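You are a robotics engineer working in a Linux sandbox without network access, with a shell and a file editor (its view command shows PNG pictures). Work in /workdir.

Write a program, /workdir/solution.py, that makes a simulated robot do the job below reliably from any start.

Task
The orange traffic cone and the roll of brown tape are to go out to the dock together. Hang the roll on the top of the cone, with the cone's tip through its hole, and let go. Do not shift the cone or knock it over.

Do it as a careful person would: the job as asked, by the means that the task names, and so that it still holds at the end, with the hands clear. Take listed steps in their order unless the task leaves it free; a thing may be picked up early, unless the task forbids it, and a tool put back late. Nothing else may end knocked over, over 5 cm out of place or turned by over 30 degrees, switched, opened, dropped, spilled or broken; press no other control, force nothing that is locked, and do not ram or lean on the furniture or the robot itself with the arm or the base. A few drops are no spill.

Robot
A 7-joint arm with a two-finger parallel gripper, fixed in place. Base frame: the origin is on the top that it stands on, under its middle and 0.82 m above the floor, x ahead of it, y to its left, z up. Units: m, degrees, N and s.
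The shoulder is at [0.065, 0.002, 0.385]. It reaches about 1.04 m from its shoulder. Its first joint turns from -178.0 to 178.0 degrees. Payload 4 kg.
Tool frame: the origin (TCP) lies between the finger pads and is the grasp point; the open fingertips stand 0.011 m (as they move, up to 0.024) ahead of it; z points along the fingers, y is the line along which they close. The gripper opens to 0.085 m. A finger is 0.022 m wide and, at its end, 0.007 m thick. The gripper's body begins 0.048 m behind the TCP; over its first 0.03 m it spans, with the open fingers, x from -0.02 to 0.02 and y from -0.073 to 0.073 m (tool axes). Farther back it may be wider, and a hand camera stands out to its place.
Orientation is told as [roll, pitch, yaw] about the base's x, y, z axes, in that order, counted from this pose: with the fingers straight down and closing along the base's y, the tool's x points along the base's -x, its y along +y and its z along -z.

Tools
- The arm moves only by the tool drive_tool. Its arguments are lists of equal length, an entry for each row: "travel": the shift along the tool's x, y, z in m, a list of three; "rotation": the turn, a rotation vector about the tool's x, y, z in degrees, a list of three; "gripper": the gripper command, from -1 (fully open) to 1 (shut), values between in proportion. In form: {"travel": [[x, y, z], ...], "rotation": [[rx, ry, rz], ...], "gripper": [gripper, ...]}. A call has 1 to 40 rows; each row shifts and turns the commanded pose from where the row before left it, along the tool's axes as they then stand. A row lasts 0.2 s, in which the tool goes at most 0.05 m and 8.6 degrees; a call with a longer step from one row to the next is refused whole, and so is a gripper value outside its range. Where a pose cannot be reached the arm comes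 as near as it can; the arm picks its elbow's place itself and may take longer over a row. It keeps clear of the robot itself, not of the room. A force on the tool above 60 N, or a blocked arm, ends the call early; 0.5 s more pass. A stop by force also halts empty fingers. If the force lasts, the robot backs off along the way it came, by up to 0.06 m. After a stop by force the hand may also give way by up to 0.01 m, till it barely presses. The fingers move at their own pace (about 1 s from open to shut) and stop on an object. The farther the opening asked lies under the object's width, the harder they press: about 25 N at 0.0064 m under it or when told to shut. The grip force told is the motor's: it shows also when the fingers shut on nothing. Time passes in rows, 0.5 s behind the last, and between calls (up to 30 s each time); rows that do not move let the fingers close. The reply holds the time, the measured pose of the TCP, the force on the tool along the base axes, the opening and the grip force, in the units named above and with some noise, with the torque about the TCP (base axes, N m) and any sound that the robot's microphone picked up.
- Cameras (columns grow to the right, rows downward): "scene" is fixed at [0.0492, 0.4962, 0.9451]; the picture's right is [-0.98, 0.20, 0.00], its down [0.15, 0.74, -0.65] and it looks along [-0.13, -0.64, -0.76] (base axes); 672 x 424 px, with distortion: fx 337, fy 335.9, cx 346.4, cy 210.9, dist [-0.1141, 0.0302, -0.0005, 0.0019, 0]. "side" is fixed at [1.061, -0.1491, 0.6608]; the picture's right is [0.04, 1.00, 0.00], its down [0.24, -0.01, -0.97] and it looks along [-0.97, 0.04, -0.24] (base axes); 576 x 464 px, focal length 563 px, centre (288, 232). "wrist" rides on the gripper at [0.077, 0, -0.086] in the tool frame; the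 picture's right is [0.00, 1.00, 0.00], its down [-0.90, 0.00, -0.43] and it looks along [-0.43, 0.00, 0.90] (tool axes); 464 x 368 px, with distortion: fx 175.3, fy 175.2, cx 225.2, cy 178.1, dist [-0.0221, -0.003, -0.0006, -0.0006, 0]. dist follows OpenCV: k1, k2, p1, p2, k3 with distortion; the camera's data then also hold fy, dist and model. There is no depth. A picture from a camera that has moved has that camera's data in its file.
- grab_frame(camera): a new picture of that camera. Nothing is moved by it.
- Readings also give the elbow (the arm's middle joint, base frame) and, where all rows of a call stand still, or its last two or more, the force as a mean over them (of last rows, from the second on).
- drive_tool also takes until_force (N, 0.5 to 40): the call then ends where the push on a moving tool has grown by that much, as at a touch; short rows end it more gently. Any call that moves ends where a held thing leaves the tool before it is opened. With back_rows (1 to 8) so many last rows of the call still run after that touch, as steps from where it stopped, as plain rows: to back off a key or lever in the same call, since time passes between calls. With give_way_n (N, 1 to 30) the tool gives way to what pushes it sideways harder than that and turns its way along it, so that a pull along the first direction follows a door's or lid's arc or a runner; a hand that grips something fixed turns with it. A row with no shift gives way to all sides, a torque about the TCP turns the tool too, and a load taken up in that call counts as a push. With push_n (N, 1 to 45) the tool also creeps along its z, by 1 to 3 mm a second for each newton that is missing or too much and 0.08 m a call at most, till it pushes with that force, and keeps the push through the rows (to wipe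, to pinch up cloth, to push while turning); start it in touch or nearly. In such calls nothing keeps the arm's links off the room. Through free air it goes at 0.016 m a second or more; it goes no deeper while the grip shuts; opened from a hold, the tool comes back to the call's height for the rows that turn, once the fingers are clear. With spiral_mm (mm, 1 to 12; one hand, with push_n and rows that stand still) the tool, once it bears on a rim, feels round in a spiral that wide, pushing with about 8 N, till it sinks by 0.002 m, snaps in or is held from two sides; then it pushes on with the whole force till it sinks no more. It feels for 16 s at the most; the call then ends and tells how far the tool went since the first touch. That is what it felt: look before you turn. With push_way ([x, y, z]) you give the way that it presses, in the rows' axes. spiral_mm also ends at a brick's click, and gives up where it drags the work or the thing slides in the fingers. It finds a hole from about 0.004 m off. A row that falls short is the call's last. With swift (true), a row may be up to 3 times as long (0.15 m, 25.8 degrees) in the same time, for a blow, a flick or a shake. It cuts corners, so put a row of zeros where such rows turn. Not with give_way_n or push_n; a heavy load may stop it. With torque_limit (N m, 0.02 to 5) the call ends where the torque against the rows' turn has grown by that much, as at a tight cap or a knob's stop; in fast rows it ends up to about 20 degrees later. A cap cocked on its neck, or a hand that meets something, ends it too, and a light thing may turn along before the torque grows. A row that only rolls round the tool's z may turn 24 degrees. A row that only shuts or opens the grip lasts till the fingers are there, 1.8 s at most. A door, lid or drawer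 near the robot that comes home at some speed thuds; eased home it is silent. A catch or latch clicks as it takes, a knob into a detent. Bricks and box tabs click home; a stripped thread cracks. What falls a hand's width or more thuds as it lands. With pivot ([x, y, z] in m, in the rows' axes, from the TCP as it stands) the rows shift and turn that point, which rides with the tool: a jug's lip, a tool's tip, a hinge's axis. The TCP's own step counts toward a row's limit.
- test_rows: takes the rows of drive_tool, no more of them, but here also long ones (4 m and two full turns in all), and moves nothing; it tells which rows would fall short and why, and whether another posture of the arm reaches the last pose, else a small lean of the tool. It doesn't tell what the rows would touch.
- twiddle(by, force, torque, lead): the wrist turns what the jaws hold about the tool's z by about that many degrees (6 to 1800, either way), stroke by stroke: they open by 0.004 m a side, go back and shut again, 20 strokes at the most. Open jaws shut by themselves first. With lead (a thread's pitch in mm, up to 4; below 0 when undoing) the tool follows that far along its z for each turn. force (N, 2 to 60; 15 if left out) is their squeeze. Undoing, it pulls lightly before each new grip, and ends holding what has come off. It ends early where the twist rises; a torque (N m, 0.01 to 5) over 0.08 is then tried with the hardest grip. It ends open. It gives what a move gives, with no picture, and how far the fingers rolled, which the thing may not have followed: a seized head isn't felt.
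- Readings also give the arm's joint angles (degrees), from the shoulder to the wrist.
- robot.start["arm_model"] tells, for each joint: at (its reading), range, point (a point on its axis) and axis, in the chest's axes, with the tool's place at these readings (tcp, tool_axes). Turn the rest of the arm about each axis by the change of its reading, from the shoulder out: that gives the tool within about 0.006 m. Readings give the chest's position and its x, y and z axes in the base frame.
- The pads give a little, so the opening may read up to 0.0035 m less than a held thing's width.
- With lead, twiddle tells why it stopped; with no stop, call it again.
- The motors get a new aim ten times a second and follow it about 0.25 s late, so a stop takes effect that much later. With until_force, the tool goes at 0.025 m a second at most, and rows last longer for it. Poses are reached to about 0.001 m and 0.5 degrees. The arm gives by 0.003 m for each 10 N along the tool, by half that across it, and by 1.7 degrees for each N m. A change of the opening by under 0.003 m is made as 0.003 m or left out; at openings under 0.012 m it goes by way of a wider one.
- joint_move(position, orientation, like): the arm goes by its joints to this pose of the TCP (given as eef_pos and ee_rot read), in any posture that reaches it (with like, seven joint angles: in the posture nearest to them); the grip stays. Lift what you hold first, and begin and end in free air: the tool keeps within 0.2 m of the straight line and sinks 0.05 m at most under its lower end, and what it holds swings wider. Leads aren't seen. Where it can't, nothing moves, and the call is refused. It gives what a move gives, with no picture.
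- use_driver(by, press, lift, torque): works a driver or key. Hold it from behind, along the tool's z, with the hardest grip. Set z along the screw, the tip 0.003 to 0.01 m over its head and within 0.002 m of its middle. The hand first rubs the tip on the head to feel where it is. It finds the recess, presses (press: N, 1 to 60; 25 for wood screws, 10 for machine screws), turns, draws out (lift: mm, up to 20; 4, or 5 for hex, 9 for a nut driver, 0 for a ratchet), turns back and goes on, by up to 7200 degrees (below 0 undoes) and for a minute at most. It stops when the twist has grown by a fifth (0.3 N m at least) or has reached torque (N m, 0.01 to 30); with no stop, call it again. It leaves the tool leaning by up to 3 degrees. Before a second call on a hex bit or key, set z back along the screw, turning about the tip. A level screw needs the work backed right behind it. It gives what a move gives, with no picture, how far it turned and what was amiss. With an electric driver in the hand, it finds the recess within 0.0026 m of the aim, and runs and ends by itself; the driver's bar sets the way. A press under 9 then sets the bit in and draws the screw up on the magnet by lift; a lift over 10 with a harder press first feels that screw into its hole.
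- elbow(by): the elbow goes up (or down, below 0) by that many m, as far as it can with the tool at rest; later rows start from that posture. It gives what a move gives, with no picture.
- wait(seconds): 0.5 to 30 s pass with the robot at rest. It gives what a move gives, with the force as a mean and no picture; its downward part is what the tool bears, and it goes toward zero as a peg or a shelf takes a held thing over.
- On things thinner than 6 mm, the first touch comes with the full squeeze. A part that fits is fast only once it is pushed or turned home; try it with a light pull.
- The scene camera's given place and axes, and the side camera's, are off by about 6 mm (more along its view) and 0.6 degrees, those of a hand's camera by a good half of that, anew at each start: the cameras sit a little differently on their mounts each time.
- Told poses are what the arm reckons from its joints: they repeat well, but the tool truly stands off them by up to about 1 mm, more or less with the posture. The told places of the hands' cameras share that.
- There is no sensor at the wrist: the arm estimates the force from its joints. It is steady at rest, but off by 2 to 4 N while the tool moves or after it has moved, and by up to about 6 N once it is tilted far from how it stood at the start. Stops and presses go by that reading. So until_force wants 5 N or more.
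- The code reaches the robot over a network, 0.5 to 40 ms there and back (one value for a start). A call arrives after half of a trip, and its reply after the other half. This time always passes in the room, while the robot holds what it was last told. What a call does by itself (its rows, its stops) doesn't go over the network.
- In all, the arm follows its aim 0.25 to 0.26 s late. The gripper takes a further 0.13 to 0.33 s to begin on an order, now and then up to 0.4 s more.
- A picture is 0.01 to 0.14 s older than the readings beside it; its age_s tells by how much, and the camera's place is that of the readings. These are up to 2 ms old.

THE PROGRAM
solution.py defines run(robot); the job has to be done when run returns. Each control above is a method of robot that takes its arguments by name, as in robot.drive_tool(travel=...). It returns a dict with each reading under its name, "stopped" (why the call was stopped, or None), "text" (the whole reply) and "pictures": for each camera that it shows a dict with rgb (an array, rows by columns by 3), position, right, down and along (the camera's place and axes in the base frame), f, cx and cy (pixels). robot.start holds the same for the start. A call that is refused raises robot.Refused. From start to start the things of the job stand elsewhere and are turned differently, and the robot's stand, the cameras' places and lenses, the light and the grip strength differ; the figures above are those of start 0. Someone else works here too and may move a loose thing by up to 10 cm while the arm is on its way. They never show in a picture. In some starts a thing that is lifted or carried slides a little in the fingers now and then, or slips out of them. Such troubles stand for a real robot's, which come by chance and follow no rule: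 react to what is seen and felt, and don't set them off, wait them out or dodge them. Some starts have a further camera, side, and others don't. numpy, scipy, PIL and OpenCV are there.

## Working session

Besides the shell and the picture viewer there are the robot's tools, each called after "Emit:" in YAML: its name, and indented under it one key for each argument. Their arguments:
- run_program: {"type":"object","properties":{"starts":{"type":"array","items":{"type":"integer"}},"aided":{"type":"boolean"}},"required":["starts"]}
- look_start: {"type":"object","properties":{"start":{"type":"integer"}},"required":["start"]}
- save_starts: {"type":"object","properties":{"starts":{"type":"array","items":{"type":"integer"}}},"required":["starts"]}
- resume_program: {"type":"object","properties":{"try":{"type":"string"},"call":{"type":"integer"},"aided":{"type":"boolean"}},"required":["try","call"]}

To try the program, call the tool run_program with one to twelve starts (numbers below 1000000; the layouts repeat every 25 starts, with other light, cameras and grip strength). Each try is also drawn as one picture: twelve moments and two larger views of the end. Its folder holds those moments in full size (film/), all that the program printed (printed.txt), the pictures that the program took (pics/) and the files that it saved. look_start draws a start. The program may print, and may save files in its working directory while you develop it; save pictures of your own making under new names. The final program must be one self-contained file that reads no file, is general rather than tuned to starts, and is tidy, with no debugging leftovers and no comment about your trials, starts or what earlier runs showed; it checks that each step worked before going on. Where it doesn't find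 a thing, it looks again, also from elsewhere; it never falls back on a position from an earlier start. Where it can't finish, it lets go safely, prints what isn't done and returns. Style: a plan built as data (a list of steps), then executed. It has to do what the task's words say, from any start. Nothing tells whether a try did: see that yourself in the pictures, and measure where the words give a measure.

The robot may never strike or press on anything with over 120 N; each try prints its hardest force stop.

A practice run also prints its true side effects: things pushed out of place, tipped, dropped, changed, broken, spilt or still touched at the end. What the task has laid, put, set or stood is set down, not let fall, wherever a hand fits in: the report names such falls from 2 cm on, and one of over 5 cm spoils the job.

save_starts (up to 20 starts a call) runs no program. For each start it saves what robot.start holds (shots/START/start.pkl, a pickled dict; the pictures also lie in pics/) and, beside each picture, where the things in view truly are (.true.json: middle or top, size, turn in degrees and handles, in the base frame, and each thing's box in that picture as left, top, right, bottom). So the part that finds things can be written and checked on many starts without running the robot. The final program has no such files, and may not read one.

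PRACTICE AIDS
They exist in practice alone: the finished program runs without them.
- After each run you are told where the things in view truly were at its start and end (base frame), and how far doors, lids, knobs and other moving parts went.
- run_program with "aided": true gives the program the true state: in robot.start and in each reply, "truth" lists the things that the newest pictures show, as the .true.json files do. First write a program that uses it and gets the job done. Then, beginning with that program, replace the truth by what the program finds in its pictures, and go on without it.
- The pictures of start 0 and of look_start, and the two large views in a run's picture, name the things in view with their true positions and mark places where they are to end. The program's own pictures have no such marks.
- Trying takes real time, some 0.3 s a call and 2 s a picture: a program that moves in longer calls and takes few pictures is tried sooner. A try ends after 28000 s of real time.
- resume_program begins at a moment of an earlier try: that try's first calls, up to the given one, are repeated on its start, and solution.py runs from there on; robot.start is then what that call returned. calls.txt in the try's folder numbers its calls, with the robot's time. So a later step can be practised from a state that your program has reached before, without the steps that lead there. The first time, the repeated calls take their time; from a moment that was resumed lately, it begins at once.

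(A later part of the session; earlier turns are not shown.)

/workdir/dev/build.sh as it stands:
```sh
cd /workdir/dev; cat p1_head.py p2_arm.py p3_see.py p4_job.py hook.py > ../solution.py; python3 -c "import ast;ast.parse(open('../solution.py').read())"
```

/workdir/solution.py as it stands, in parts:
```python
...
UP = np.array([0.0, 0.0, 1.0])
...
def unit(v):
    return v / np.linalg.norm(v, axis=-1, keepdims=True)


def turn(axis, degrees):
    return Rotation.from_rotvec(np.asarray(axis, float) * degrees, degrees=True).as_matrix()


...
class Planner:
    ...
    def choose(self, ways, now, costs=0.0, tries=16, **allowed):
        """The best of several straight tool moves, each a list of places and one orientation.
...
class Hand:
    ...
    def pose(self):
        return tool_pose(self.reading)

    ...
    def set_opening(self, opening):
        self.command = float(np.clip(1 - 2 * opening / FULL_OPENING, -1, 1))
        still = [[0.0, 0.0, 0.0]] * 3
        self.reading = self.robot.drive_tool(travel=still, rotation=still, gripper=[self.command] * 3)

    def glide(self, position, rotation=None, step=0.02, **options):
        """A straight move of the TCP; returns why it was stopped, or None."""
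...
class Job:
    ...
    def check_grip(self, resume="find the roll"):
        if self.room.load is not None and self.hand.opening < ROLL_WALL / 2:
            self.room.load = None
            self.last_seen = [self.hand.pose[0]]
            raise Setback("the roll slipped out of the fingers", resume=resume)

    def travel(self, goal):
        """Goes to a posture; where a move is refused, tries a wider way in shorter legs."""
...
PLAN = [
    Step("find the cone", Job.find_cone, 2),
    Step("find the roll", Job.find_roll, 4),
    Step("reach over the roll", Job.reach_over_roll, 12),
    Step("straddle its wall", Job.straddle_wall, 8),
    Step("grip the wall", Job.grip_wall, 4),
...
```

```bash
cd /workdir/runs; grep -h -E "lowered 0.4[34]|s cone " 016_*/notes.txt | grep -v coarse | cut -c1-170
```

```text
   57 77s cone [0.315 0.119 0.   ] [0.223 0.107 0.   ] [0.3199 0.0982 0.    ] 46 [0.0076 0.1851] ERR [-1.1 -6.8]
   60 81s cone [0.3203 0.0983 0.    ] 45 [-0.1033  0.1243] ERR [-0.7 -6.7]
   63 84s cone [0.3198 0.0985 0.    ] 45 [-0.0541  0.1407] ERR [-1.2 -6.5]
   66 87s lowered 0.4441 [0.001  0.0002 0.0001] [ 1.4 -0.3  0.8] None roll-cone [-3.  3.] z 0.445 tilt 5 cone [0.321 0.105] 0
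   62 86s cone [0.294 0.007 0.   ] [0.254 0.151 0.   ] [0.3045 0.0143 0.    ] 37 [0.0267 0.038 ] ERR [-1.5 -2.7]
   65 90s cone [0.3042 0.0148 0.    ] 51 [0.0925 0.1076] ERR [-1.8 -2.2]
   68 93s cone [0.3039 0.0142 0.    ] 51 [0.0056 0.1878] ERR [-2.1 -2.8]
   71 96s lowered 0.4415 [0.0001 0.0004 0.0004] [2.1 1.3 0.2] None roll-cone [ 0. -4.] z 0.443 tilt 6 cone [0.306 0.017] 0
   37 48s cone [0.434 0.112 0.   ] [ 0.558 -0.032  0.   ] [0.4372 0.1058 0.    ] 52 [0.1233 0.1338] ERR [ 1.2 -1.2]
   40 52s cone [0.4377 0.1052 0.    ] 53 [-0.1033  0.1165] ERR [ 1.7 -1.8]
   43 55s cone [0.4372 0.1054 0.    ] 53 [-0.1414  0.1293] ERR [ 1.2 -1.6]
   46 58s lowered 0.4445 [ 0.0004 -0.0001  0.0007] [ 2.5 -2.6  1. ] None roll-cone [-2.  3.] z 0.445 tilt 5 cone [0.436 0.107] 0
   31 36s cone [0.413 0.056 0.   ] [0.417 0.124 0.   ] [0.4071 0.0617 0.    ] 48 [0.0114 0.192 ] ERR [-0.9  4.7]
   34 39s cone [0.4071 0.0615 0.    ] 50 [-0.0791  0.1125] ERR [-0.9  4.5]
   37 42s cone [0.4069 0.0606 0.    ] 52 [-0.0907  0.1123] ERR [-1.1  3.6]
   40 45s lowered 0.4444 [ 0.0005  0.0001 -0.0001] [-0.3 -0.2 -0.8] None roll-cone [-1. -3.] z 0.444 tilt 5 cone [0.408 0.057] 0
   33 47s cone [0.329 0.035 0.   ] [0.337 0.075 0.   ] [0.3329 0.0401 0.    ] 42 [-0.0195  0.0234] ERR [0.9 0.1]
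   36 50s cone [0.3326 0.0405 0.    ] 49 [-0.0762  0.127 ] ERR [0.6 0.5]
   39 54s cone [0.3324 0.0405 0.    ] 41 [-0.0929  0.1295] ERR [0.4 0.5]
   42 56s lowered 0.4442 [ 0.0007  0.     -0.0001] [ 0.   1.2 -0.8] None roll-cone [ 0. -4.] z 0.444 tilt 5 cone [0.332 0.04 ] 0
   56 77s cone [0.315 0.112 0.   ] [0.447 0.028 0.   ] [0.3193 0.1204 0.    ] 41 [-0.0494  0.158 ] ERR [0.3 0.4]
   59 80s cone [0.3188 0.1208 0.    ] 53 [-0.1301  0.146 ] ERR [-0.2  0.8]
   62 84s cone [0.3186 0.1211 0.    ] 53 [-0.0902  0.1052] ERR [-0.4  1.1]
   65 87s lowered 0.4424 [ 0.0002 -0.0002  0.0007] [ 2.3 -1.6  4.2] None roll-cone [-3.  3.] z 0.444 tilt 6 cone [0.319 0.12 ] 0
   83 113s cone [0.224 0.21  0.   ] [0.1  0.31 0.  ] [0.2233 0.2157 0.    ] 46 [-0.0431  0.1902] ERR [0.3 0.7]
   86 116s cone [0.2234 0.2156 0.    ] 47 [-0.0603  0.1022] ERR [0.4 0.6]
   89 120s cone [0.2238 0.2152 0.    ] 50 [-0.1384  0.1569] ERR [0.8 0.2]
   92 123s lowered 0.4375 [ 0.0001  0.0003 -0.0002] [-2.2  3.7  0.8] None roll-cone [ 2. -4.] z 0.439 tilt 6 cone [0.223 0.215] 0
   34 45s cone [0.525 0.133 0.   ] [0.409 0.165 0.   ] [0.5352 0.1277 0.    ] 29 [0.0237 0.1873] ERR [0.2 1.7]
   36 47s cone [0.525 0.133 0.   ] [0.537 0.133 0.   ] [0.5346 0.1287 0.    ] 70 [-0.5264  0.4762] ERR [-0.4  2.7]
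   39 52s cone [0.5347 0.1274 0.    ] 52 [-0.0488  0.1431] ERR [-0.3  1.4]
   42 55s cone [0.5351 0.1256 0.    ] 44 [-0.1327  0.2574] ERR [ 0.1 -0.4]
   45 58s lowered 0.4433 [-0.0002 -0.0001 -0.    ] [ 1.9  5.1 -1.3] None roll-cone [ 3. -4.] z 0.445 tilt 7 cone [0.535 0.126] 0
   39 58s cone [0.42  0.322 0.   ] [0.52  0.226 0.   ] [0.4179 0.3123 0.    ] 38 [-0.0146  0.1733] ERR [0.9 1.3]
   42 61s cone [0.4181 0.3123 0.    ] 33 [-0.072   0.2759] ERR [1.1 1.3]
   45 64s cone [0.4179 0.3126 0.    ] 43 [-0.0908  0.119 ] ERR [0.9 1.6]
   48 68s lowered 0.4339 [ 0.     -0.0002  0.0006] [ 1.4 -1.6  1.1] None roll-cone [-3. -1.] z 0.431 tilt 5 cone [0.417 0.311] 0
   33 47s cone [0.35  0.028 0.   ] [0.222 0.044 0.   ] [0.3448 0.0308 0.    ] 33 [0.0423 0.132 ] ERR [-4.2 -2.2]
   35 49s cone [0.35  0.028 0.   ] [0.346 0.032 0.   ] [0.3431 0.0308 0.    ] 85 [-0.8074  0.1671] ERR [-5.9 -2.2]
   38 54s cone [0.344  0.0306 0.    ] 49 [-0.0499  0.1532] ERR [-5.  -2.4]
   41 57s cone [0.3442 0.0303 0.    ] 48 [-0.0836  0.1543] ERR [-4.8 -2.7]
   44 60s lowered 0.4438 [ 0.0001 -0.0002  0.0009] [1.9 1.5 0.6] None roll-cone [-1. -4.] z 0.446 tilt 6 cone [0.349 0.033] 0
   33 47s cone [0.504 0.133 0.   ] [0.636 0.137 0.   ] [0.504 0.133 0.   ] 0 [0 0] ERR [1. 5.]
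   35 49s cone [0.504 0.133 0.   ] [0.504 0.145 0.   ] [0.5043 0.1356 0.    ] 50 [-0.3548  0.4545] ERR [1.3 7.6]
   38 54s cone [0.5015 0.1331 0.    ] 29 [-0.0271  0.1565] ERR [-1.5  5.1]
   41 58s cone [0.5012 0.1324 0.    ] 46 [-0.2726  0.3253] ERR [-1.8  4.4]
   44 60s lowered 0.4443 [ 0.0006  0.0001 -0.0005] [2.8 1.3 4.1] None roll-cone [-4.  0.] z 0.444 tilt 7 cone [0.503 0.128] 0
   56 70s cone [0.28  0.154 0.   ] [0.252 0.182 0.   ] [0.2774 0.1703 0.    ] 44 [-0.1124  0.1012] ERR [0.4 0.3]
   59 74s cone [0.2774 0.17   0.    ] 49 [-0.02    0.0127] ERR [0.4 0. ]
   62 77s cone [0.2781 0.1689 0.    ] 35 [-0.0329  0.0241] ERR [ 1.1 -1.1]
   65 80s lowered 0.4433 [-0.0001 -0.     -0.0002] [ 0.4  0.4 -2.5] None roll-cone [ 4. -1.] z 0.443 tilt 8 cone [0.277 0.17 ] 0
```

```bash
cd /workdir/dev; cat > hook_drop.py <<'E'

# ---- deliberate drops (practice only)
def _drop(job):
    if getattr(job, '_dropped', False): return
    job._dropped = True
    seed = int(abs(sum(job.robot.start['pictures']['scene']['position'])) * 1e6) + _SALT
    rng = np.random.default_rng(seed); mode = _MODES[rng.integers(len(_MODES))]
    centre, axis = job.room.load; tcp, tool = job.hand.pose
    cone, roll = job.room.cone, job.roll
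    to_roll = unit((roll - cone) * [1, 1, 0])
    ways = []
    if mode == 'foot': place = cone + turn(UP, rng.uniform(-25, 25)) @ to_roll * rng.uniform(0.16, 0.19) + 0.13 * UP
    if mode == 'edge': place = roll * [1, 1, 0] + 0.075 * UP
    if mode == 'tip': place = cone + to_roll * rng.uniform(0.012, 0.04) + 0.52 * UP
    if mode == 'high': place = cone + (roll - cone) * rng.uniform(0.4, 0.9) * [1, 1, 0] + rng.uniform(0.4, 0.55) * UP
    for a in range(0, 360, 15):
        for sgn in (1, -1):
            t = turn(UP, a) @ tool
            if mode == 'edge': t = t @ turn([0, 1, 0], sgn * 88)
            if mode == 'high': t = t @ turn([0, 1, 0], sgn * rng.uniform(0, 30))
            ways.append(([place - t @ centre], t))
    ch = job.planner.choose(ways, job.hand.joints, at_cone=mode == 'tip', at_bench=mode in ('foot', 'edge'))
    print('   DROP', mode, place, 'no way' if ch is None else '')
    if ch is None: return
    job.travel(ch[1])
    job.hand.set_opening(0.06); job.robot.wait(seconds=1.0)
    if mode in ('edge', 'foot', 'tip'):
        tcp, tool = job.hand.pose
        job.hand.glide(tcp + 0.05 * (tool @ axis)); job.hand.glide(job.hand.pose[0] + 0.05 * UP)
    job.hand.set_opening(0.0); job.check_grip()
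_i = [s.name for s in PLAN].index('carry the roll to the cone'); _f = PLAN[_i].action
PLAN[_i] = PLAN[_i]._replace(action=lambda job: (_drop(job), _f(job)))
E
cat > build_drop.sh <<'E'
cd /workdir/dev; sh build.sh; echo "_MODES = '$1'.split(','); _SALT = ${2:-0}" >> ../solution.py; cat hook_drop.py >> ../solution.py
E
sh build_drop.sh foot,edge,tip,high
```

```text
(no output)
```

Emit:
run_program:
  starts: [0,3,7,9,10,16,17,18,21,22,24,33]
  aided: true

```text
start 0: the program ran to its end; ended at 74 s after 55 calls; force stops 0; side effects: none; picture: runs/017_start0/film.png
truly, at the start (base frame, m): tape roll middle [0.036, 0.255, 0.024], turned 81.0 degrees; traffic cone middle [0.131, -0.396, 0.23], turned 1.0 degrees
truly, at the end (base frame, m): tape roll middle [0.129, -0.398, 0.431], turned -135.0 degrees; traffic cone middle [0.131, -0.396, 0.23], turned 1.0 degrees
   15 survey 1.513 [0.0407 0.252  0.024 ] [0. 0. 1.] true [0.036 0.255 0.024] 0
   15 grasp [0.0594 0.9982 0.    ] 1 30.0 [ 0.0164 15.439   5.2017] [ 35.1075  42.6613 -39.1194 129.0179  -6.8607  25.7542 114.8012] 
   DROP high [0.0566 0.0411 0.487 ] no way
   30 place [-0.766  -0.6428  0.    ] [ 0.0774 15.6976  0.4583] [-72.7541   9.6354  46.9405  73.7984 -36.2593  94.4188  68.9653] 
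Done: the roll hangs on the cone.

start 3: the program ran to its end; ended at 107 s after 79 calls; force stops 0; side effects: none; picture: runs/017_start3/film.png
truly, at the start (base frame, m): tape roll middle [0.677, 0.156, 0.024], turned 3.0 degrees; traffic cone middle [0.374, -0.002, 0.23], turned -179.0 degrees
truly, at the end (base frame, m): tape roll middle [0.373, 0.0, 0.428], turned 50.0 degrees; traffic cone middle [0.374, -0.002, 0.23], turned -179.0 degrees
   13 survey 1.605 [0.6735 0.1612 0.024 ] [0. 0. 1.] true [0.677 0.156 0.024] 0
   13 grasp [-0.2009  0.9796  0.    ] -1 30.0 [ 0.0587 43.7109  0.6826] [ 40.7704  47.9344  30.8727 100.7072 -73.6459  16.3497  55.2754] 
   DROP high [0.5487 0.0868 0.4982] 
   ! 30 drive_tool 38.6 [0.5074, 0.113, 0.5232] 0.0597 heard: thud
carry the roll to the cone: the roll slipped out of the fingers
   44 survey 1.4092 [0.554  0.1462 0.024 ] [0. 0. 1.] true [0.544 0.145 0.035] 12
   44 grasp [0.3158 0.9488 0.    ] -1 30.0 [ 0.0639 33.9798  0.2413] [ 54.0438  43.9453  29.6167 110.6267  19.1269  11.3308 -71.7279] 
   57 place [-0.5    0.866  0.   ] [ 0.0784 21.6554  0.2602] [ 58.2603 -27.8125  20.8248  99.3735  24.375   80.2709 -17.9653] 
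Done: the roll hangs on the cone.

start 7: the program ran to its end; ended at 134 s after 102 calls; force stops 0; side effects: none; picture: runs/017_start7/film.png
truly, at the start (base frame, m): tape roll middle [0.729, 0.052, 0.024], turned -38.0 degrees; traffic cone middle [0.436, 0.107, 0.23], turned -84.0 degrees
truly, at the end (base frame, m): tape roll middle [0.438, 0.106, 0.429], turned -18.0 degrees; traffic cone middle [0.436, 0.107, 0.23], turned -84.0 degrees
   14 survey 1.5902 [0.7306 0.0574 0.024 ] [0. 0. 1.] true [0.729 0.052 0.024] 0
   14 grasp [-0.9796 -0.2009  0.    ] -1 30.0 [ 0.0584 18.403   0.4885] [-18.5286  68.0969 -26.059   49.0731  -4.5642  74.838  109.2096] 
lift the roll: the roll slipped out of the fingers
   39 survey 1.4051 [0.6376 0.0915 0.024 ] [0. 0. 1.] true [0.631 0.096 0.024] 0
   39 grasp [ 0.9982 -0.0594 -0.    ] 1 30.0 [ 0.0471 26.2914  1.8341] [-30.0033  73.0142 -61.0395  64.7826  31.1364  60.7001  72.7418] 
   DROP foot [0.5978 0.1019 0.13  ] 
carry the roll to the cone: the roll slipped out of the fingers
   69 survey 1.5724 [0.7289 0.1262 0.024 ] [0. 0. 1.] true [0.732 0.122 0.024] 0
   69 grasp [ 0.8348 -0.5506  0.    ] 1 30.0 [ 0.0785 26.1815  0.1132] [-25.6557  71.9221 -58.3183  64.5561  39.4902  46.1046  38.2589] 
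   82 place [ 0.766  -0.6428  0.    ] [ 0.0795 18.6079  0.215 ] [ -59.6708   38.2388 -104.0823   71.5645   20.2357   89.1794   29.8901] 
Done: the roll hangs on the cone.

start 9: the program ran to its end; ended at 129 s after 96 calls; force stops 0; side effects: none; picture: runs/017_start9/film.png
truly, at the start (base frame, m): tape roll middle [0.688, 0.095, 0.024], turned -156.0 degrees; traffic cone middle [0.332, 0.04, 0.23], turned 118.0 degrees
truly, at the end (base frame, m): tape roll middle [0.331, 0.043, 0.431], turned -127.0 degrees; traffic cone middle [0.332, 0.04, 0.23], turned 118.0 degrees
   14 survey 1.6069 [0.6878 0.0968 0.024 ] [0. 0. 1.] true [0.688 0.095 0.024] 0
   14 grasp [0.3158 0.9488 0.    ] -1 30.0 [ 0.0597 39.3946  0.5664] [ 49.8595  58.5018  51.471   91.2199 -52.7502  27.1517   0.4144] 
   20 roll share 0.37/44 w 0.0485 NONE ERR [0.645 0.132 0.024] true tilt 0
straddle its wall: the roll is not where it was
   32 survey 1.5552 [0.6431 0.139  0.024 ] [0. 0. 1.] true [0.645 0.132 0.024] 0
   32 grasp [ 0.7479  0.6638 -0.    ] -1 30.0 [ 0.0742 31.8808  0.155 ] [ 54.7535  64.3458  53.2203  76.054  -23.8833  46.5389 -60.9021] 
   DROP foot [0.5221 0.0607 0.13  ] 
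carry the roll to the cone: the roll slipped out of the fingers
   62 survey 1.5971 [0.5727 0.1121 0.024 ] [0. 0. 1.] true [0.574 0.11  0.024] 0
   62 grasp [ 0.5506  0.8348 -0.    ] -1 30.0 [ 0.071  41.7948  0.2203] [ 51.1389  47.3906  31.9432 102.8615  11.0038  21.0802 -74.3139] 
   75 place [-0.5    0.866  0.   ] [ 0.0762 19.2983  0.3016] [ 64.0312 -30.3424  14.6098 101.0507  22.2796  82.1354 -20.5198] 
Done: the roll hangs on the cone.

start 10: the program ran to its end; ended at 142 s after 86 calls; force stops 0; side effects: none; picture: runs/017_start10/film.png
truly, at the start (base frame, m): tape roll middle [0.704, 0.195, 0.024], turned 44.0 degrees; traffic cone middle [0.319, 0.12, 0.23], turned -108.0 degrees
truly, at the end (base frame, m): tape roll middle [0.316, 0.12, 0.428], turned 30.0 degrees; traffic cone middle [0.319, 0.12, 0.23], turned -108.0 degrees
   15 survey 1.5906 [0.6957 0.1971 0.024 ] [0. 0. 1.] true [0.704 0.195 0.024] 0
   15 grasp [-0.8942 -0.4476  0.    ] 1 30.0 [ 0.0594 27.4138  0.5479] [ 61.0129  90.8189 102.0678  68.887  -70.5161  83.7413 -55.0711] 
   DROP high [0.4791 0.1454 0.4878] 
   ! 35 drive_tool 48.1 [0.4582, 0.0986, 0.5216] 0.06 heard: thud
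carry the roll to the cone: the roll slipped out of the fingers
   48 survey 1.1833 [0.4857 0.1051 0.024 ] [0. 0. 1.] true [0.48  0.097 0.039] 17
   48 survey 1.445 [0.4854 0.1051 0.0562] [0.1879 0.6817 0.7071] true [0.48  0.097 0.039] 17
   48 grasp [ 0.5483 -0.6701  0.5004] 1 30.0 [ 0.0463 37.4502  1.5729] [ 28.312   45.6393 -14.424   95.345   49.4156  58.1527 -35.081 ] 
reach over the roll: the roll lies otherwise than planned for
   52 grasp [-0.9327 -0.2751  0.233 ] -1 30.0 [ 0.0239 17.4845  4.0339] [ -43.536    99.7955 -105.7019   86.1067   59.8397   96.0426   53.9769] 
   66 place [-1.  0.  0.] [ 0.0764 15.67    0.2517] [ -86.1416   42.859  -145.8647   98.858    16.9879   83.7649   17.0403] 
Done: the roll hangs on the cone.

start 16: the program ran to its end; ended at 147 s after 97 calls; force stops 0; side effects: none; picture: runs/017_start16/film.png
truly, at the start (base frame, m): tape roll middle [0.619, 0.176, 0.024], turned 91.0 degrees; traffic cone middle [0.277, 0.17, 0.23], turned 93.0 degrees
truly, at the end (base frame, m): tape roll middle [0.279, 0.169, 0.43], turned 36.0 degrees; traffic cone middle [0.276, 0.17, 0.23], turned 92.0 degrees
   13 survey 1.5499 [0.616 0.178 0.024] [0. 0. 1.] true [0.619 0.176 0.024] 0
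   13 grasp [-0.9488  0.3158  0.    ] -1 30.0 [ 0.0704 41.3717  0.4153] [  8.3728  43.6806   5.5859 103.2869 -60.4232  36.5625 117.9246] 
   19 roll share 0.42/45 w 0.0485 NONE ERR [0.545 0.148 0.024] true tilt 0
straddle its wall: the roll is not where it was
   33 survey 1.5669 [0.534  0.1483 0.024 ] [0. 0. 1.] true [0.528 0.142 0.024] 0
   33 grasp [ 0.4476 -0.8942  0.    ] 1 30.0 [ 0.0637 19.7836  0.3421] [  1.5219  36.7044  -5.4854 124.5528  38.4188 -11.7493 -18.1986] 
   DROP high [0.4618 0.1476 0.5454] 
   ! 50 drive_tool 81.4 [0.4481, 0.0985, 0.5783] 0.0604 heard: thud
carry the roll to the cone: the roll slipped out of the fingers
   63 survey 1.5475 [0.4684 0.0489 0.024 ] [0. 0. 1.] true [0.465 0.05  0.024] 0
   63 grasp [ 0.8348 -0.5506  0.    ] 1 30.0 [ 0.0522 25.3454  1.3945] [-55.5243  56.4883 -59.5451 119.0852  55.0443  21.3492  21.6719] 
   77 place [ 0.866 -0.5    0.   ] [ 0.0791 18.6034  0.2934] [ -76.6697   36.7537 -128.6604   90.2418   14.7196   84.2988   16.9078] 
Done: the roll hangs on the cone.

start 17: the program ran to its end; ended at 293 s after 217 calls; force stops 0; side effects: none; picture: runs/017_start17/film.png
truly, at the start (base frame, m): tape roll middle [0.845, 0.083, 0.024], turned 33.0 degrees; traffic cone middle [0.388, 0.018, 0.23], turned -20.0 degrees
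truly, at the end (base frame, m): tape roll middle [0.386, 0.019, 0.43], turned 167.0 degrees; traffic cone middle [0.388, 0.018, 0.23], turned -20.0 degrees
   14 survey 1.5339 [0.8488 0.0852 0.024 ] [0. 0. 1.] true [0.845 0.083 0.024] 0
   14 grasp [-0.5506 -0.8348  0.    ] 1 30.0 [ 0.0354 23.4407  2.7085] [ 24.1605  63.7487  29.511   59.1499  -6.741   39.217  -44.0164] 
   20 roll share 0.14/44 w 0.0484 NONE ERR [0.757 0.107 0.024] true tilt 0
straddle its wall: the roll is not where it was
   32 survey 1.5263 [0.755  0.1115 0.024 ] [0. 0. 1.] true [0.757 0.107 0.024] 0
   32 grasp [-0.3158 -0.9488  0.    ] 1 30.0 [ 0.0624 37.2963  0.2473] [ 25.3709  51.5495  22.2445  86.8478  -4.1236  17.9823 -29.8089] 
lift the roll: the roll slipped out of the fingers
   56 survey 1.5491 [0.7569 0.1064 0.024 ] [0. 0. 1.] true [0.754 0.102 0.024] 0
   56 grasp [ 0.2009 -0.9796  0.    ] 1 30.0 [ 0.0607 36.6835  0.2425] [ 31.5526  62.1239  55.3066  85.6977 -86.6681  45.6133  67.0665] 
lift the roll: the roll slipped out of the fingers
   81 survey 1.6243 [0.7287 0.1054 0.024 ] [0. 0. 1.] true [0.731 0.102 0.024] 0
   81 grasp [-0.9488  0.3158  0.    ] -1 30.0 [ 0.0612 32.0873  0.2899] [-25.2249  62.9995 -45.1648  76.3468  15.4839  41.7023  64.4665] 
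   DROP edge [0.7319 0.103  0.075 ] 
carry the roll to the cone: the roll slipped out of the fingers
   112 survey 1.6027 [ 0.7126 -0.0284  0.024 ] [0. 0. 1.] true [ 0.711 -0.029  0.024] 0
   112 grasp [-0.9796 -0.2009  0.    ] 1 30.0 [ 0.0627 31.5596  0.2254] [ 29.1968  58.6135  34.8676  75.3814   1.0088  50.0364 -88.5717] 
lift the roll: the roll slipped out of the fingers
   135 survey 1.5218 [ 0.7124 -0.0128  0.024 ] [0. 0. 1.] true [ 0.713 -0.016  0.024] 0
   135 grasp [-0.9982  0.0594  0.    ] 1 30.0 [ 0.0621 24.8893  0.0802] [ 30.2357  64.8136  39.771   62.0667  -6.6166  66.5426 -98.8833] 
lift the roll: the roll slipped out of the fingers
   158 survey 1.4779 [ 0.714  -0.0274  0.024 ] [0. 0. 1.] true [ 0.713 -0.027  0.024] 0
   158 grasp [ 0.2009 -0.9796  0.    ] 1 30.0 [ 0.0742 39.5643  0.2175] [-23.6524  50.1702 -19.6134  91.2736   9.8989  12.885   16.9896] 
lift the roll: the roll slipped out of the fingers
   182 survey 1.598 [ 0.7235 -0.0205  0.024 ] [0. 0. 1.] true [ 0.723 -0.02   0.024] 0
   182 grasp [-0.9488  0.3158  0.    ] -1 30.0 [ 0.0772 30.0921  0.1806] [-33.657   61.9462 -37.871   72.3774   3.7873  49.3321  83.4907] 
   195 place [-0.866  0.5    0.   ] [ 0.0627 23.0362  0.3067] [  5.6839 -19.2086  16.8168  97.2062 -18.9578  82.0725  62.9924] 
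Done: the roll hangs on the cone.

start 18: the program ran to its end; ended at 113 s after 82 calls; force stops 0; side effects: none; picture: runs/017_start18/film.png
truly, at the start (base frame, m): tape roll middle [0.753, 0.252, 0.024], turned 116.0 degrees; traffic cone middle [0.431, 0.052, 0.23], turned -149.0 degrees
truly, at the end (base frame, m): tape roll middle [0.43, 0.055, 0.43], turned 107.0 degrees; traffic cone middle [0.431, 0.052, 0.23], turned -149.0 degrees
   14 survey 1.5324 [0.757  0.2582 0.024 ] [0. 0. 1.] true [0.753 0.252 0.024] 0
   14 grasp [ 0.2009 -0.9796  0.    ] 1 30.0 [ 0.0388 32.5265  2.6678] [ 18.7679  53.8605   1.1412  77.223    7.5941  19.2778 -13.3146] 
   DROP foot [0.5926 0.1152 0.13  ] 
carry the roll to the cone: the roll slipped out of the fingers
   47 survey 1.5212 [0.5649 0.267  0.024 ] [0. 0. 1.] true [0.564 0.268 0.024] 0
   47 grasp [-0.6638  0.7479  0.    ] -1 30.0 [ 0.0541 29.8553  1.1382] [ 21.5811  40.138   -9.9103 114.6901   8.6242  -3.6821   5.2556] 
   OFF 50 [ 22.  40. -10. 115.   9.  -4.   5.] [22.7, 40.0, -8.5, 114.6, 17.9, -3.6, -4.4] from [29.5, 36.9, -1.3, 81.6, 11.4, 45.0, -35.9]
   60 place [-0.342   0.9397  0.    ] [ 0.0634 32.7246  0.2492] [ 25.2631 -12.3995   1.6274  92.8132  12.3894  71.9178 -13.4442] 
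Done: the roll hangs on the cone.

start 21: the program ran to its end; ended at 319 s after 154 calls; force stops 0; side effects: photo goods was pushed out of place; picture: runs/017_start21/film.png
truly, at the start (base frame, m): tape roll middle [0.686, 0.205, 0.024], turned -11.0 degrees; traffic cone middle [0.408, 0.058, 0.23], turned -12.0 degrees
truly, at the end (base frame, m): tape roll middle [0.407, 0.056, 0.429], turned -98.0 degrees; traffic cone middle [0.408, 0.058, 0.23], turned -12.0 degrees
 lies otherwise than planned for
   23 grasp [-0.4476  0.8942  0.    ] -1 30.0 [ 0.0594 34.9874  0.0876] [ 38.0561  53.0919  20.9657  82.4809 -45.9391  21.2411  36.654 ] 
   DROP high [0.5828 0.1781 0.5203] 
   ! 38 drive_tool 47.0 [0.5368, 0.2001, 0.55] 0.0601 heard: thud
carry the roll to the cone: the roll slipped out of the fingers
   51 survey 0.6934 [0.4861 0.7019 0.07  ] [0. 0. 1.] true [0.509 0.707 0.056] 90
   51 survey 1.1105 [0.4996 0.7064 0.0555] [-0.991   0.1339  0.    ] true [0.509 0.707 0.056] 90
reach over the roll: no clear way to the roll is known
   61 survey 0.7659 [0.5054 0.7055 0.024 ] [0. 0. 1.] true [0.509 0.707 0.056] 90
   61 survey 1.2217 [0.5139 0.7074 0.0555] [-0.991   0.1339  0.    ] true [0.509 0.707 0.056] 90
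reach over the roll: no clear way to the roll is known
   71 survey 0.7921 [0.1405 0.8025 0.0924] [0. 0. 1.] true [0.509 0.707 0.056] 90
   71 survey 0.9935 [0.5056 0.7113 0.0555] [-0.991   0.1339  0.    ] true [0.509 0.707 0.056] 90
   87 survey 0.208 [-0.4969 -0.1916  0.024 ] [0. 0. 1.] true [0.509 0.707 0.056] 90
   87 survey 0.4095 [-0.5003 -0.2098  0.0555] [-0.991   0.1339  0.    ] true [0.509 0.707 0.056] 90
   93 survey 0.0567 [-0.6754 -0.0641  0.024 ] [0. 0. 1.] true [0.509 0.707 0.056] 90
   93 survey 0.1451 [-0.4947 -0.209   0.0605] [ 0.8706 -0.3093  0.3827] true [0.509 0.707 0.056] 90
   107 survey 0.7621 [0.4967 0.7058 0.0589] [0. 0. 1.] true [0.509 0.707 0.056] 90
   107 survey 1.102 [0.5119 0.7078 0.0555] [-0.991   0.1339  0.    ] true [0.509 0.707 0.056] 90
   107 grasp [0.0065 0.0478 0.9988] 1 42.0 [ 0.0282 27.3931  4.8847] [ 81.5607  88.2397  -3.1271  67.6718 130.1433  74.3808 -67.6702] 
   113 roll share 0.60/53 w 0.0484 [0.5111 0.7091 0.0561] tilt 89 ERR [2.1 2.1 0.1] true tilt 90
   115 roll share 0.66/1 w 0.0484 [0.5083 0.7065 0.0583] tilt 90 ERR [-0.7 -0.5  2.3] true tilt 90
straddle its wall: the roll has moved
   116 grasp [0.004  0.0409 0.9992] 1 42.0 [ 0.038  29.5855  3.4357] [ 84.515   86.5796   4.1205  73.9488 130.7684  72.228  -76.4716] 
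   119 roll share 0.66/1 w 0.0484 [0.5096 0.7066 0.0574] tilt 89 ERR [ 0.6 -0.4  1.4] true tilt 90
   123 roll share 0.67/1 w 0.0484 [0.5074 0.7063 0.0587] tilt 91 ERR [-1.6 -0.7  2.7] true tilt 90
   128 roll share 0.68/1 w 0.0228 [0.5079 0.7073 0.1603] tilt 87 ERR [-1.1 -0.7  3.3] true tilt 88
   128 place [-0.1736 -0.9848  0.    ] [ 0.0721 20.5657  0.3928] [ 83.044  -37.4198  28.1268 104.4503  47.3249  83.2749 -52.0867] 
Done: the roll hangs on the cone.

start 22: the program ran to its end; ended at 114 s after 86 calls; force stops 0; side effects: none; picture: runs/017_start22/film.png
truly, at the start (base frame, m): tape roll middle [0.636, 0.06, 0.024], turned 82.0 degrees; traffic cone middle [0.338, 0.04, 0.23], turned -46.0 degrees
truly, at the end (base frame, m): tape roll middle [0.337, 0.038, 0.43], turned 69.0 degrees; traffic cone middle [0.338, 0.04, 0.23], turned -46.0 degrees
   13 survey 1.5731 [0.6381 0.063  0.024 ] [0. 0. 1.] true [0.636 0.06  0.024] 0
   13 grasp [ 0.6638 -0.7479  0.    ] 1 30.0 [ 0.0597 41.9596  0.5501] [-16.3707  47.0057 -11.2062  96.3479 -40.9771  23.1237  87.7048] 
   DROP foot [0.5043 0.0323 0.13  ] 
carry the roll to the cone: the roll slipped out of the fingers
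   46 survey 1.4529 [ 0.5961 -0.009   0.024 ] [0. 0. 1.] true [ 0.596 -0.004  0.024] 0
   46 grasp [ 0.2009 -0.9796  0.    ] 1 30.0 [ 0.0653 28.6298  0.3942] [-24.9413  40.7606 -17.2711 115.7833  29.7099  -2.9967  -4.0335] 
straddle its wall: the roll has moved
   53 grasp [ 0.4476 -0.8942  0.    ] 1 30.0 [ 0.0601 43.6957  0.1719] [-27.1808  48.8809 -29.9462 100.8411  23.9803  10.3812  15.1961] 
   65 place [-0.1736 -0.9848  0.    ] [ 0.0696 23.0184  0.2993] [  3.963  -27.8245   7.0839 101.3854  -2.3253  75.2477   1.9409] 
Done: the roll hangs on the cone.

start 24: the program ran to its end; ended at 61 s after 48 calls; force stops 0; side effects: none; picture: runs/017_start24/film.png
truly, at the start (base frame, m): tape roll middle [0.741, 0.131, 0.024], turned -69.0 degrees; traffic cone middle [0.281, 0.093, 0.23], turned 99.0 degrees
truly, at the end (base frame, m): tape roll middle [0.282, 0.091, 0.429], turned -98.0 degrees; traffic cone middle [0.281, 0.093, 0.23], turned 99.0 degrees
   13 survey 1.5995 [0.7468 0.1344 0.024 ] [0. 0. 1.] true [0.741 0.131 0.024] 0
   13 grasp [ 0.9488 -0.3158 -0.    ] 1 30.0 [ 0.0307 15.9962  3.5824] [ -9.8111  69.4035 -21.9483  44.2974  -9.6608  59.7511  79.1475] 
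   DROP foot [0.45   0.0641 0.13  ] no way
   28 place [ 0.5   -0.866  0.   ] [ 0.0709 15.5473  0.3204] [  5.3969 -23.411   17.0416  98.4869 -19.0519  88.0102  47.2058] 
Done: the roll hangs on the cone.

start 33: the program ran to its end; ended at 125 s after 80 calls; force stops 0; side effects: table tape tipped; picture: runs/017_start33/film.png
truly, at the start (base frame, m): tape roll middle [0.751, 0.138, 0.024], turned 127.0 degrees; traffic cone middle [0.408, 0.057, 0.23], turned -136.0 degrees
truly, at the end (base frame, m): tape roll middle [0.408, 0.055, 0.429], turned 94.0 degrees; traffic cone middle [0.407, 0.057, 0.23], turned -136.0 degrees
   13 survey 1.619 [0.7533 0.1404 0.024 ] [0. 0. 1.] true [0.751 0.138 0.024] 0
   13 grasp [-0.8942 -0.4476  0.    ] 1 30.0 [ 0.0585 24.1583  0.3647] [ 35.79    62.7533  27.0774  60.572    7.1722  57.7287 -90.239 ] 
   DROP high [0.6184 0.1067 0.4456] 
   ! 29 drive_tool 34.0 [0.5756, 0.0865, 0.481] 0.0603 heard: thud
carry the roll to the cone: the roll slipped out of the fingers
   41 survey 1.1595 [0.5608 0.1272 0.024 ] [0. 0. 1.] true [0.557 0.116 0.042] 160
   41 survey 1.5206 [0.5608 0.1195 0.0562] [ 0.2487 -0.6619  0.7071] true [0.557 0.116 0.042] 160
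   41 grasp [-0.734   0.3476  0.5835] 1 30.0 [ 0.0473 16.2195  1.5772] [ -16.0104   72.3232  -45.425    47.3079   21.8614  100.7805 -131.0911] 
reach over the roll: the roll lies otherwise than planned for
   46 grasp [ 0.6915 -0.7221 -0.0188] 1 30.0 [ 0.0219 36.2968  4.1777] [-25.3182  68.937  -72.7327  84.5936  67.2011  66.911   -9.675 ] 
   60 place [ 0.6428 -0.766   0.    ] [ 0.0785 15.523   0.2173] [ -69.6449   45.3427 -122.5666   79.5006   33.9201   91.2111    8.8141] 
Done: the roll hangs on the cone.
```

```bash
cd /workdir/runs; ls | tail -14; cut -c1-150 017_start17/notes.txt | grep -E "s roll|grasp" | head -50; sed -n 36,48p 017_start17/calls.txt
```

```text
016_start40
016_start41
017_start0
017_start10
017_start16
017_start17
017_start18
017_start21
017_start22
017_start24
017_start3
017_start33
017_start7
017_start9
   14 14s grasp [-0.5506 -0.8348  0.    ] 1 30.0 [ 0.0354 23.4407  2.7085] [ 24.1605  63.7487  29.511   59.1499  -6.741   39.217  -44.0164] 
   18 21s roll share 1.00/1 w 0.0484 [0.8427 0.0831 0.02  ] tilt 0 ERR [-2.3  0.1 -4. ] true tilt 0
   20 25s roll share 0.14/44 w 0.0484 NONE ERR [0.757 0.107 0.024] true tilt 0
   32 40s grasp [-0.3158 -0.9488  0.    ] 1 30.0 [ 0.0624 37.2963  0.2473] [ 25.3709  51.5495  22.2445  86.8478  -4.1236  17.9823 -29.8089] 
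   36 48s roll share 1.00/1 w 0.0484 [0.7549 0.1066 0.0248] tilt 1 ERR [-2.1 -0.4  0.8] true tilt 0
   38 52s roll share 1.00/1 w 0.0484 [0.7549 0.1066 0.0249] tilt 1 ERR [-2.1 -0.4  0.9] true tilt 0
   40 55s roll share 0.98/1 w 0.0484 [0.7551 0.1063 0.024 ] tilt 1 ERR [-1.9 -0.7  0. ] true tilt 0
   56 75s grasp [ 0.2009 -0.9796  0.    ] 1 30.0 [ 0.0607 36.6835  0.2425] [ 31.5526  62.1239  55.3066  85.6977 -86.6681  45.6133  67.0665] 
   60 83s roll share 1.00/1 w 0.0484 [0.7518 0.1012 0.0233] tilt 2 ERR [-2.2 -0.8 -0.7] true tilt 0
   62 87s roll share 1.00/1 w 0.0484 [0.752  0.1011 0.0251] tilt 1 ERR [-2.  -0.9  1.1] true tilt 0
   64 90s roll share 0.98/1 w 0.0484 [0.7519 0.1011 0.0245] tilt 0 ERR [-2.1 -0.9  0.5] true tilt 0
   81 110s grasp [-0.9488  0.3158  0.    ] -1 30.0 [ 0.0612 32.0873  0.2899] [-25.2249  62.9995 -45.1648  76.3468  15.4839  41.7023  64.4665] 
   85 120s roll share 1.00/1 w 0.0484 [0.732  0.1036 0.0241] tilt 1 ERR [1.  1.6 0.1] true tilt 0
   87 124s roll share 0.98/1 w 0.0484 [0.7319 0.1032 0.0244] tilt 0 ERR [0.9 1.2 0.4] true tilt 0
   89 126s roll share 0.98/1 w 0.0484 [0.7319 0.103  0.0244] tilt 1 ERR [0.9 1.  0.4] true tilt 0
   94 132s roll share 0.99/1 w 0.022 [0.7309 0.103  0.1235] tilt 1 ERR [-0.1  1.  -0.5] true tilt 0
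   112 156s grasp [-0.9796 -0.2009  0.    ] 1 30.0 [ 0.0627 31.5596  0.2254] [ 29.1968  58.6135  34.8676  75.3814   1.0088  50.0364 -88.5717] 
   116 164s roll share 0.99/1 w 0.048 [ 0.7087 -0.0272  0.0218] tilt 0 ERR [-2.3  1.8 -2.2] true tilt 0
   118 167s roll share 0.98/1 w 0.048 [ 0.7088 -0.0272  0.025 ] tilt 1 ERR [-2.2  1.8  1. ] true tilt 0
   120 170s roll share 0.91/1 w 0.048 [ 0.7087 -0.027   0.0239] tilt 1 ERR [-2.3  2.  -0.1] true tilt 0
   135 185s grasp [-0.9982  0.0594  0.    ] 1 30.0 [ 0.0621 24.8893  0.0802] [ 30.2357  64.8136  39.771   62.0667  -6.6166  66.5426 -98.8833] 
   139 191s roll share 0.98/1 w 0.048 [ 0.7116 -0.0148  0.0236] tilt 1 ERR [-1.4  1.2 -0.4] true tilt 0
   141 194s roll share 0.96/1 w 0.048 [ 0.7115 -0.0144  0.0244] tilt 1 ERR [-1.5  1.6  0.4] true tilt 0
   143 197s roll share 0.85/1 w 0.048 [ 0.7113 -0.0145  0.0247] tilt 1 ERR [-1.7  1.5  0.7] true tilt 0
   158 215s grasp [ 0.2009 -0.9796  0.    ] 1 30.0 [ 0.0742 39.5643  0.2175] [-23.6524  50.1702 -19.6134  91.2736   9.8989  12.885   16.9896] 
   162 222s roll share 1.00/1 w 0.048 [ 0.7118 -0.0273  0.0242] tilt 1 ERR [-1.2 -0.3  0.2] true tilt 0
   164 226s roll share 0.96/1 w 0.048 [ 0.712  -0.0274  0.0247] tilt 1 ERR [-1.  -0.4  0.7] true tilt 0
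   166 229s roll share 0.97/1 w 0.048 [ 0.7118 -0.0271  0.0245] tilt 0 ERR [-1.2 -0.1  0.5] true tilt 0
   182 246s grasp [-0.9488  0.3158  0.    ] -1 30.0 [ 0.0772 30.0921  0.1806] [-33.657   61.9462 -37.871   72.3774   3.7873  49.3321  83.4907] 
   186 254s roll share 1.00/1 w 0.0484 [ 0.7237 -0.0193  0.0237] tilt 1 ERR [ 0.7  0.7 -0.3] true tilt 0
   188 258s roll share 1.00/1 w 0.0484 [ 0.7233 -0.0192  0.0241] tilt 0 ERR [0.3 0.8 0.1] true tilt 0
   190 260s roll share 0.97/1 w 0.0484 [ 0.7229 -0.0194  0.0247] tilt 1 ERR [-0.1  0.6  0.7] true tilt 0
   195 266s roll share 0.93/1 w 0.0216 [ 0.722  -0.0198  0.1242] tilt 1 ERR [ 0.   1.2 -0.8] true tilt 0
   200 274s roll share 0.89/1 w 0.0216 [0.3899 0.0083 0.55  ] tilt 9 ERR [-0.1  0.3 -0. ] true tilt 8
   202 276s roll share 0.88/1 w 0.0216 [ 0.3083 -0.099   0.5498] tilt 7 ERR [ 0.3 -0.  -0.2] true tilt 5
   205 281s roll share 0.87/1 w 0.0216 [0.3844 0.0204 0.5022] tilt 6 ERR [0.4 0.4 0.2] true tilt 5
   208 284s roll share 0.83/1 w 0.0216 [0.3836 0.0199 0.4709] tilt 6 ERR [ 0.6  0.9 -0.1] true tilt 5
   216 292s roll share 0.93/1 w 0.0255 [0.3858 0.0195 0.4295] tilt 4 ERR [-0.2  0.5 -0.5] true tilt 6
36 48.4 s grab_frame
37 52.3 s drive_tool
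38 52.3 s grab_frame
39 55.0 s drive_tool
40 55.0 s grab_frame
41 56.0 s drive_tool
42 57.9 s drive_tool
43 58.8 s drive_tool
44 60.1 s drive_tool
45 62.6 s drive_tool
46 62.6 s grab_frame
47 62.7 s grab_frame
48 62.8 s grab_frame
```

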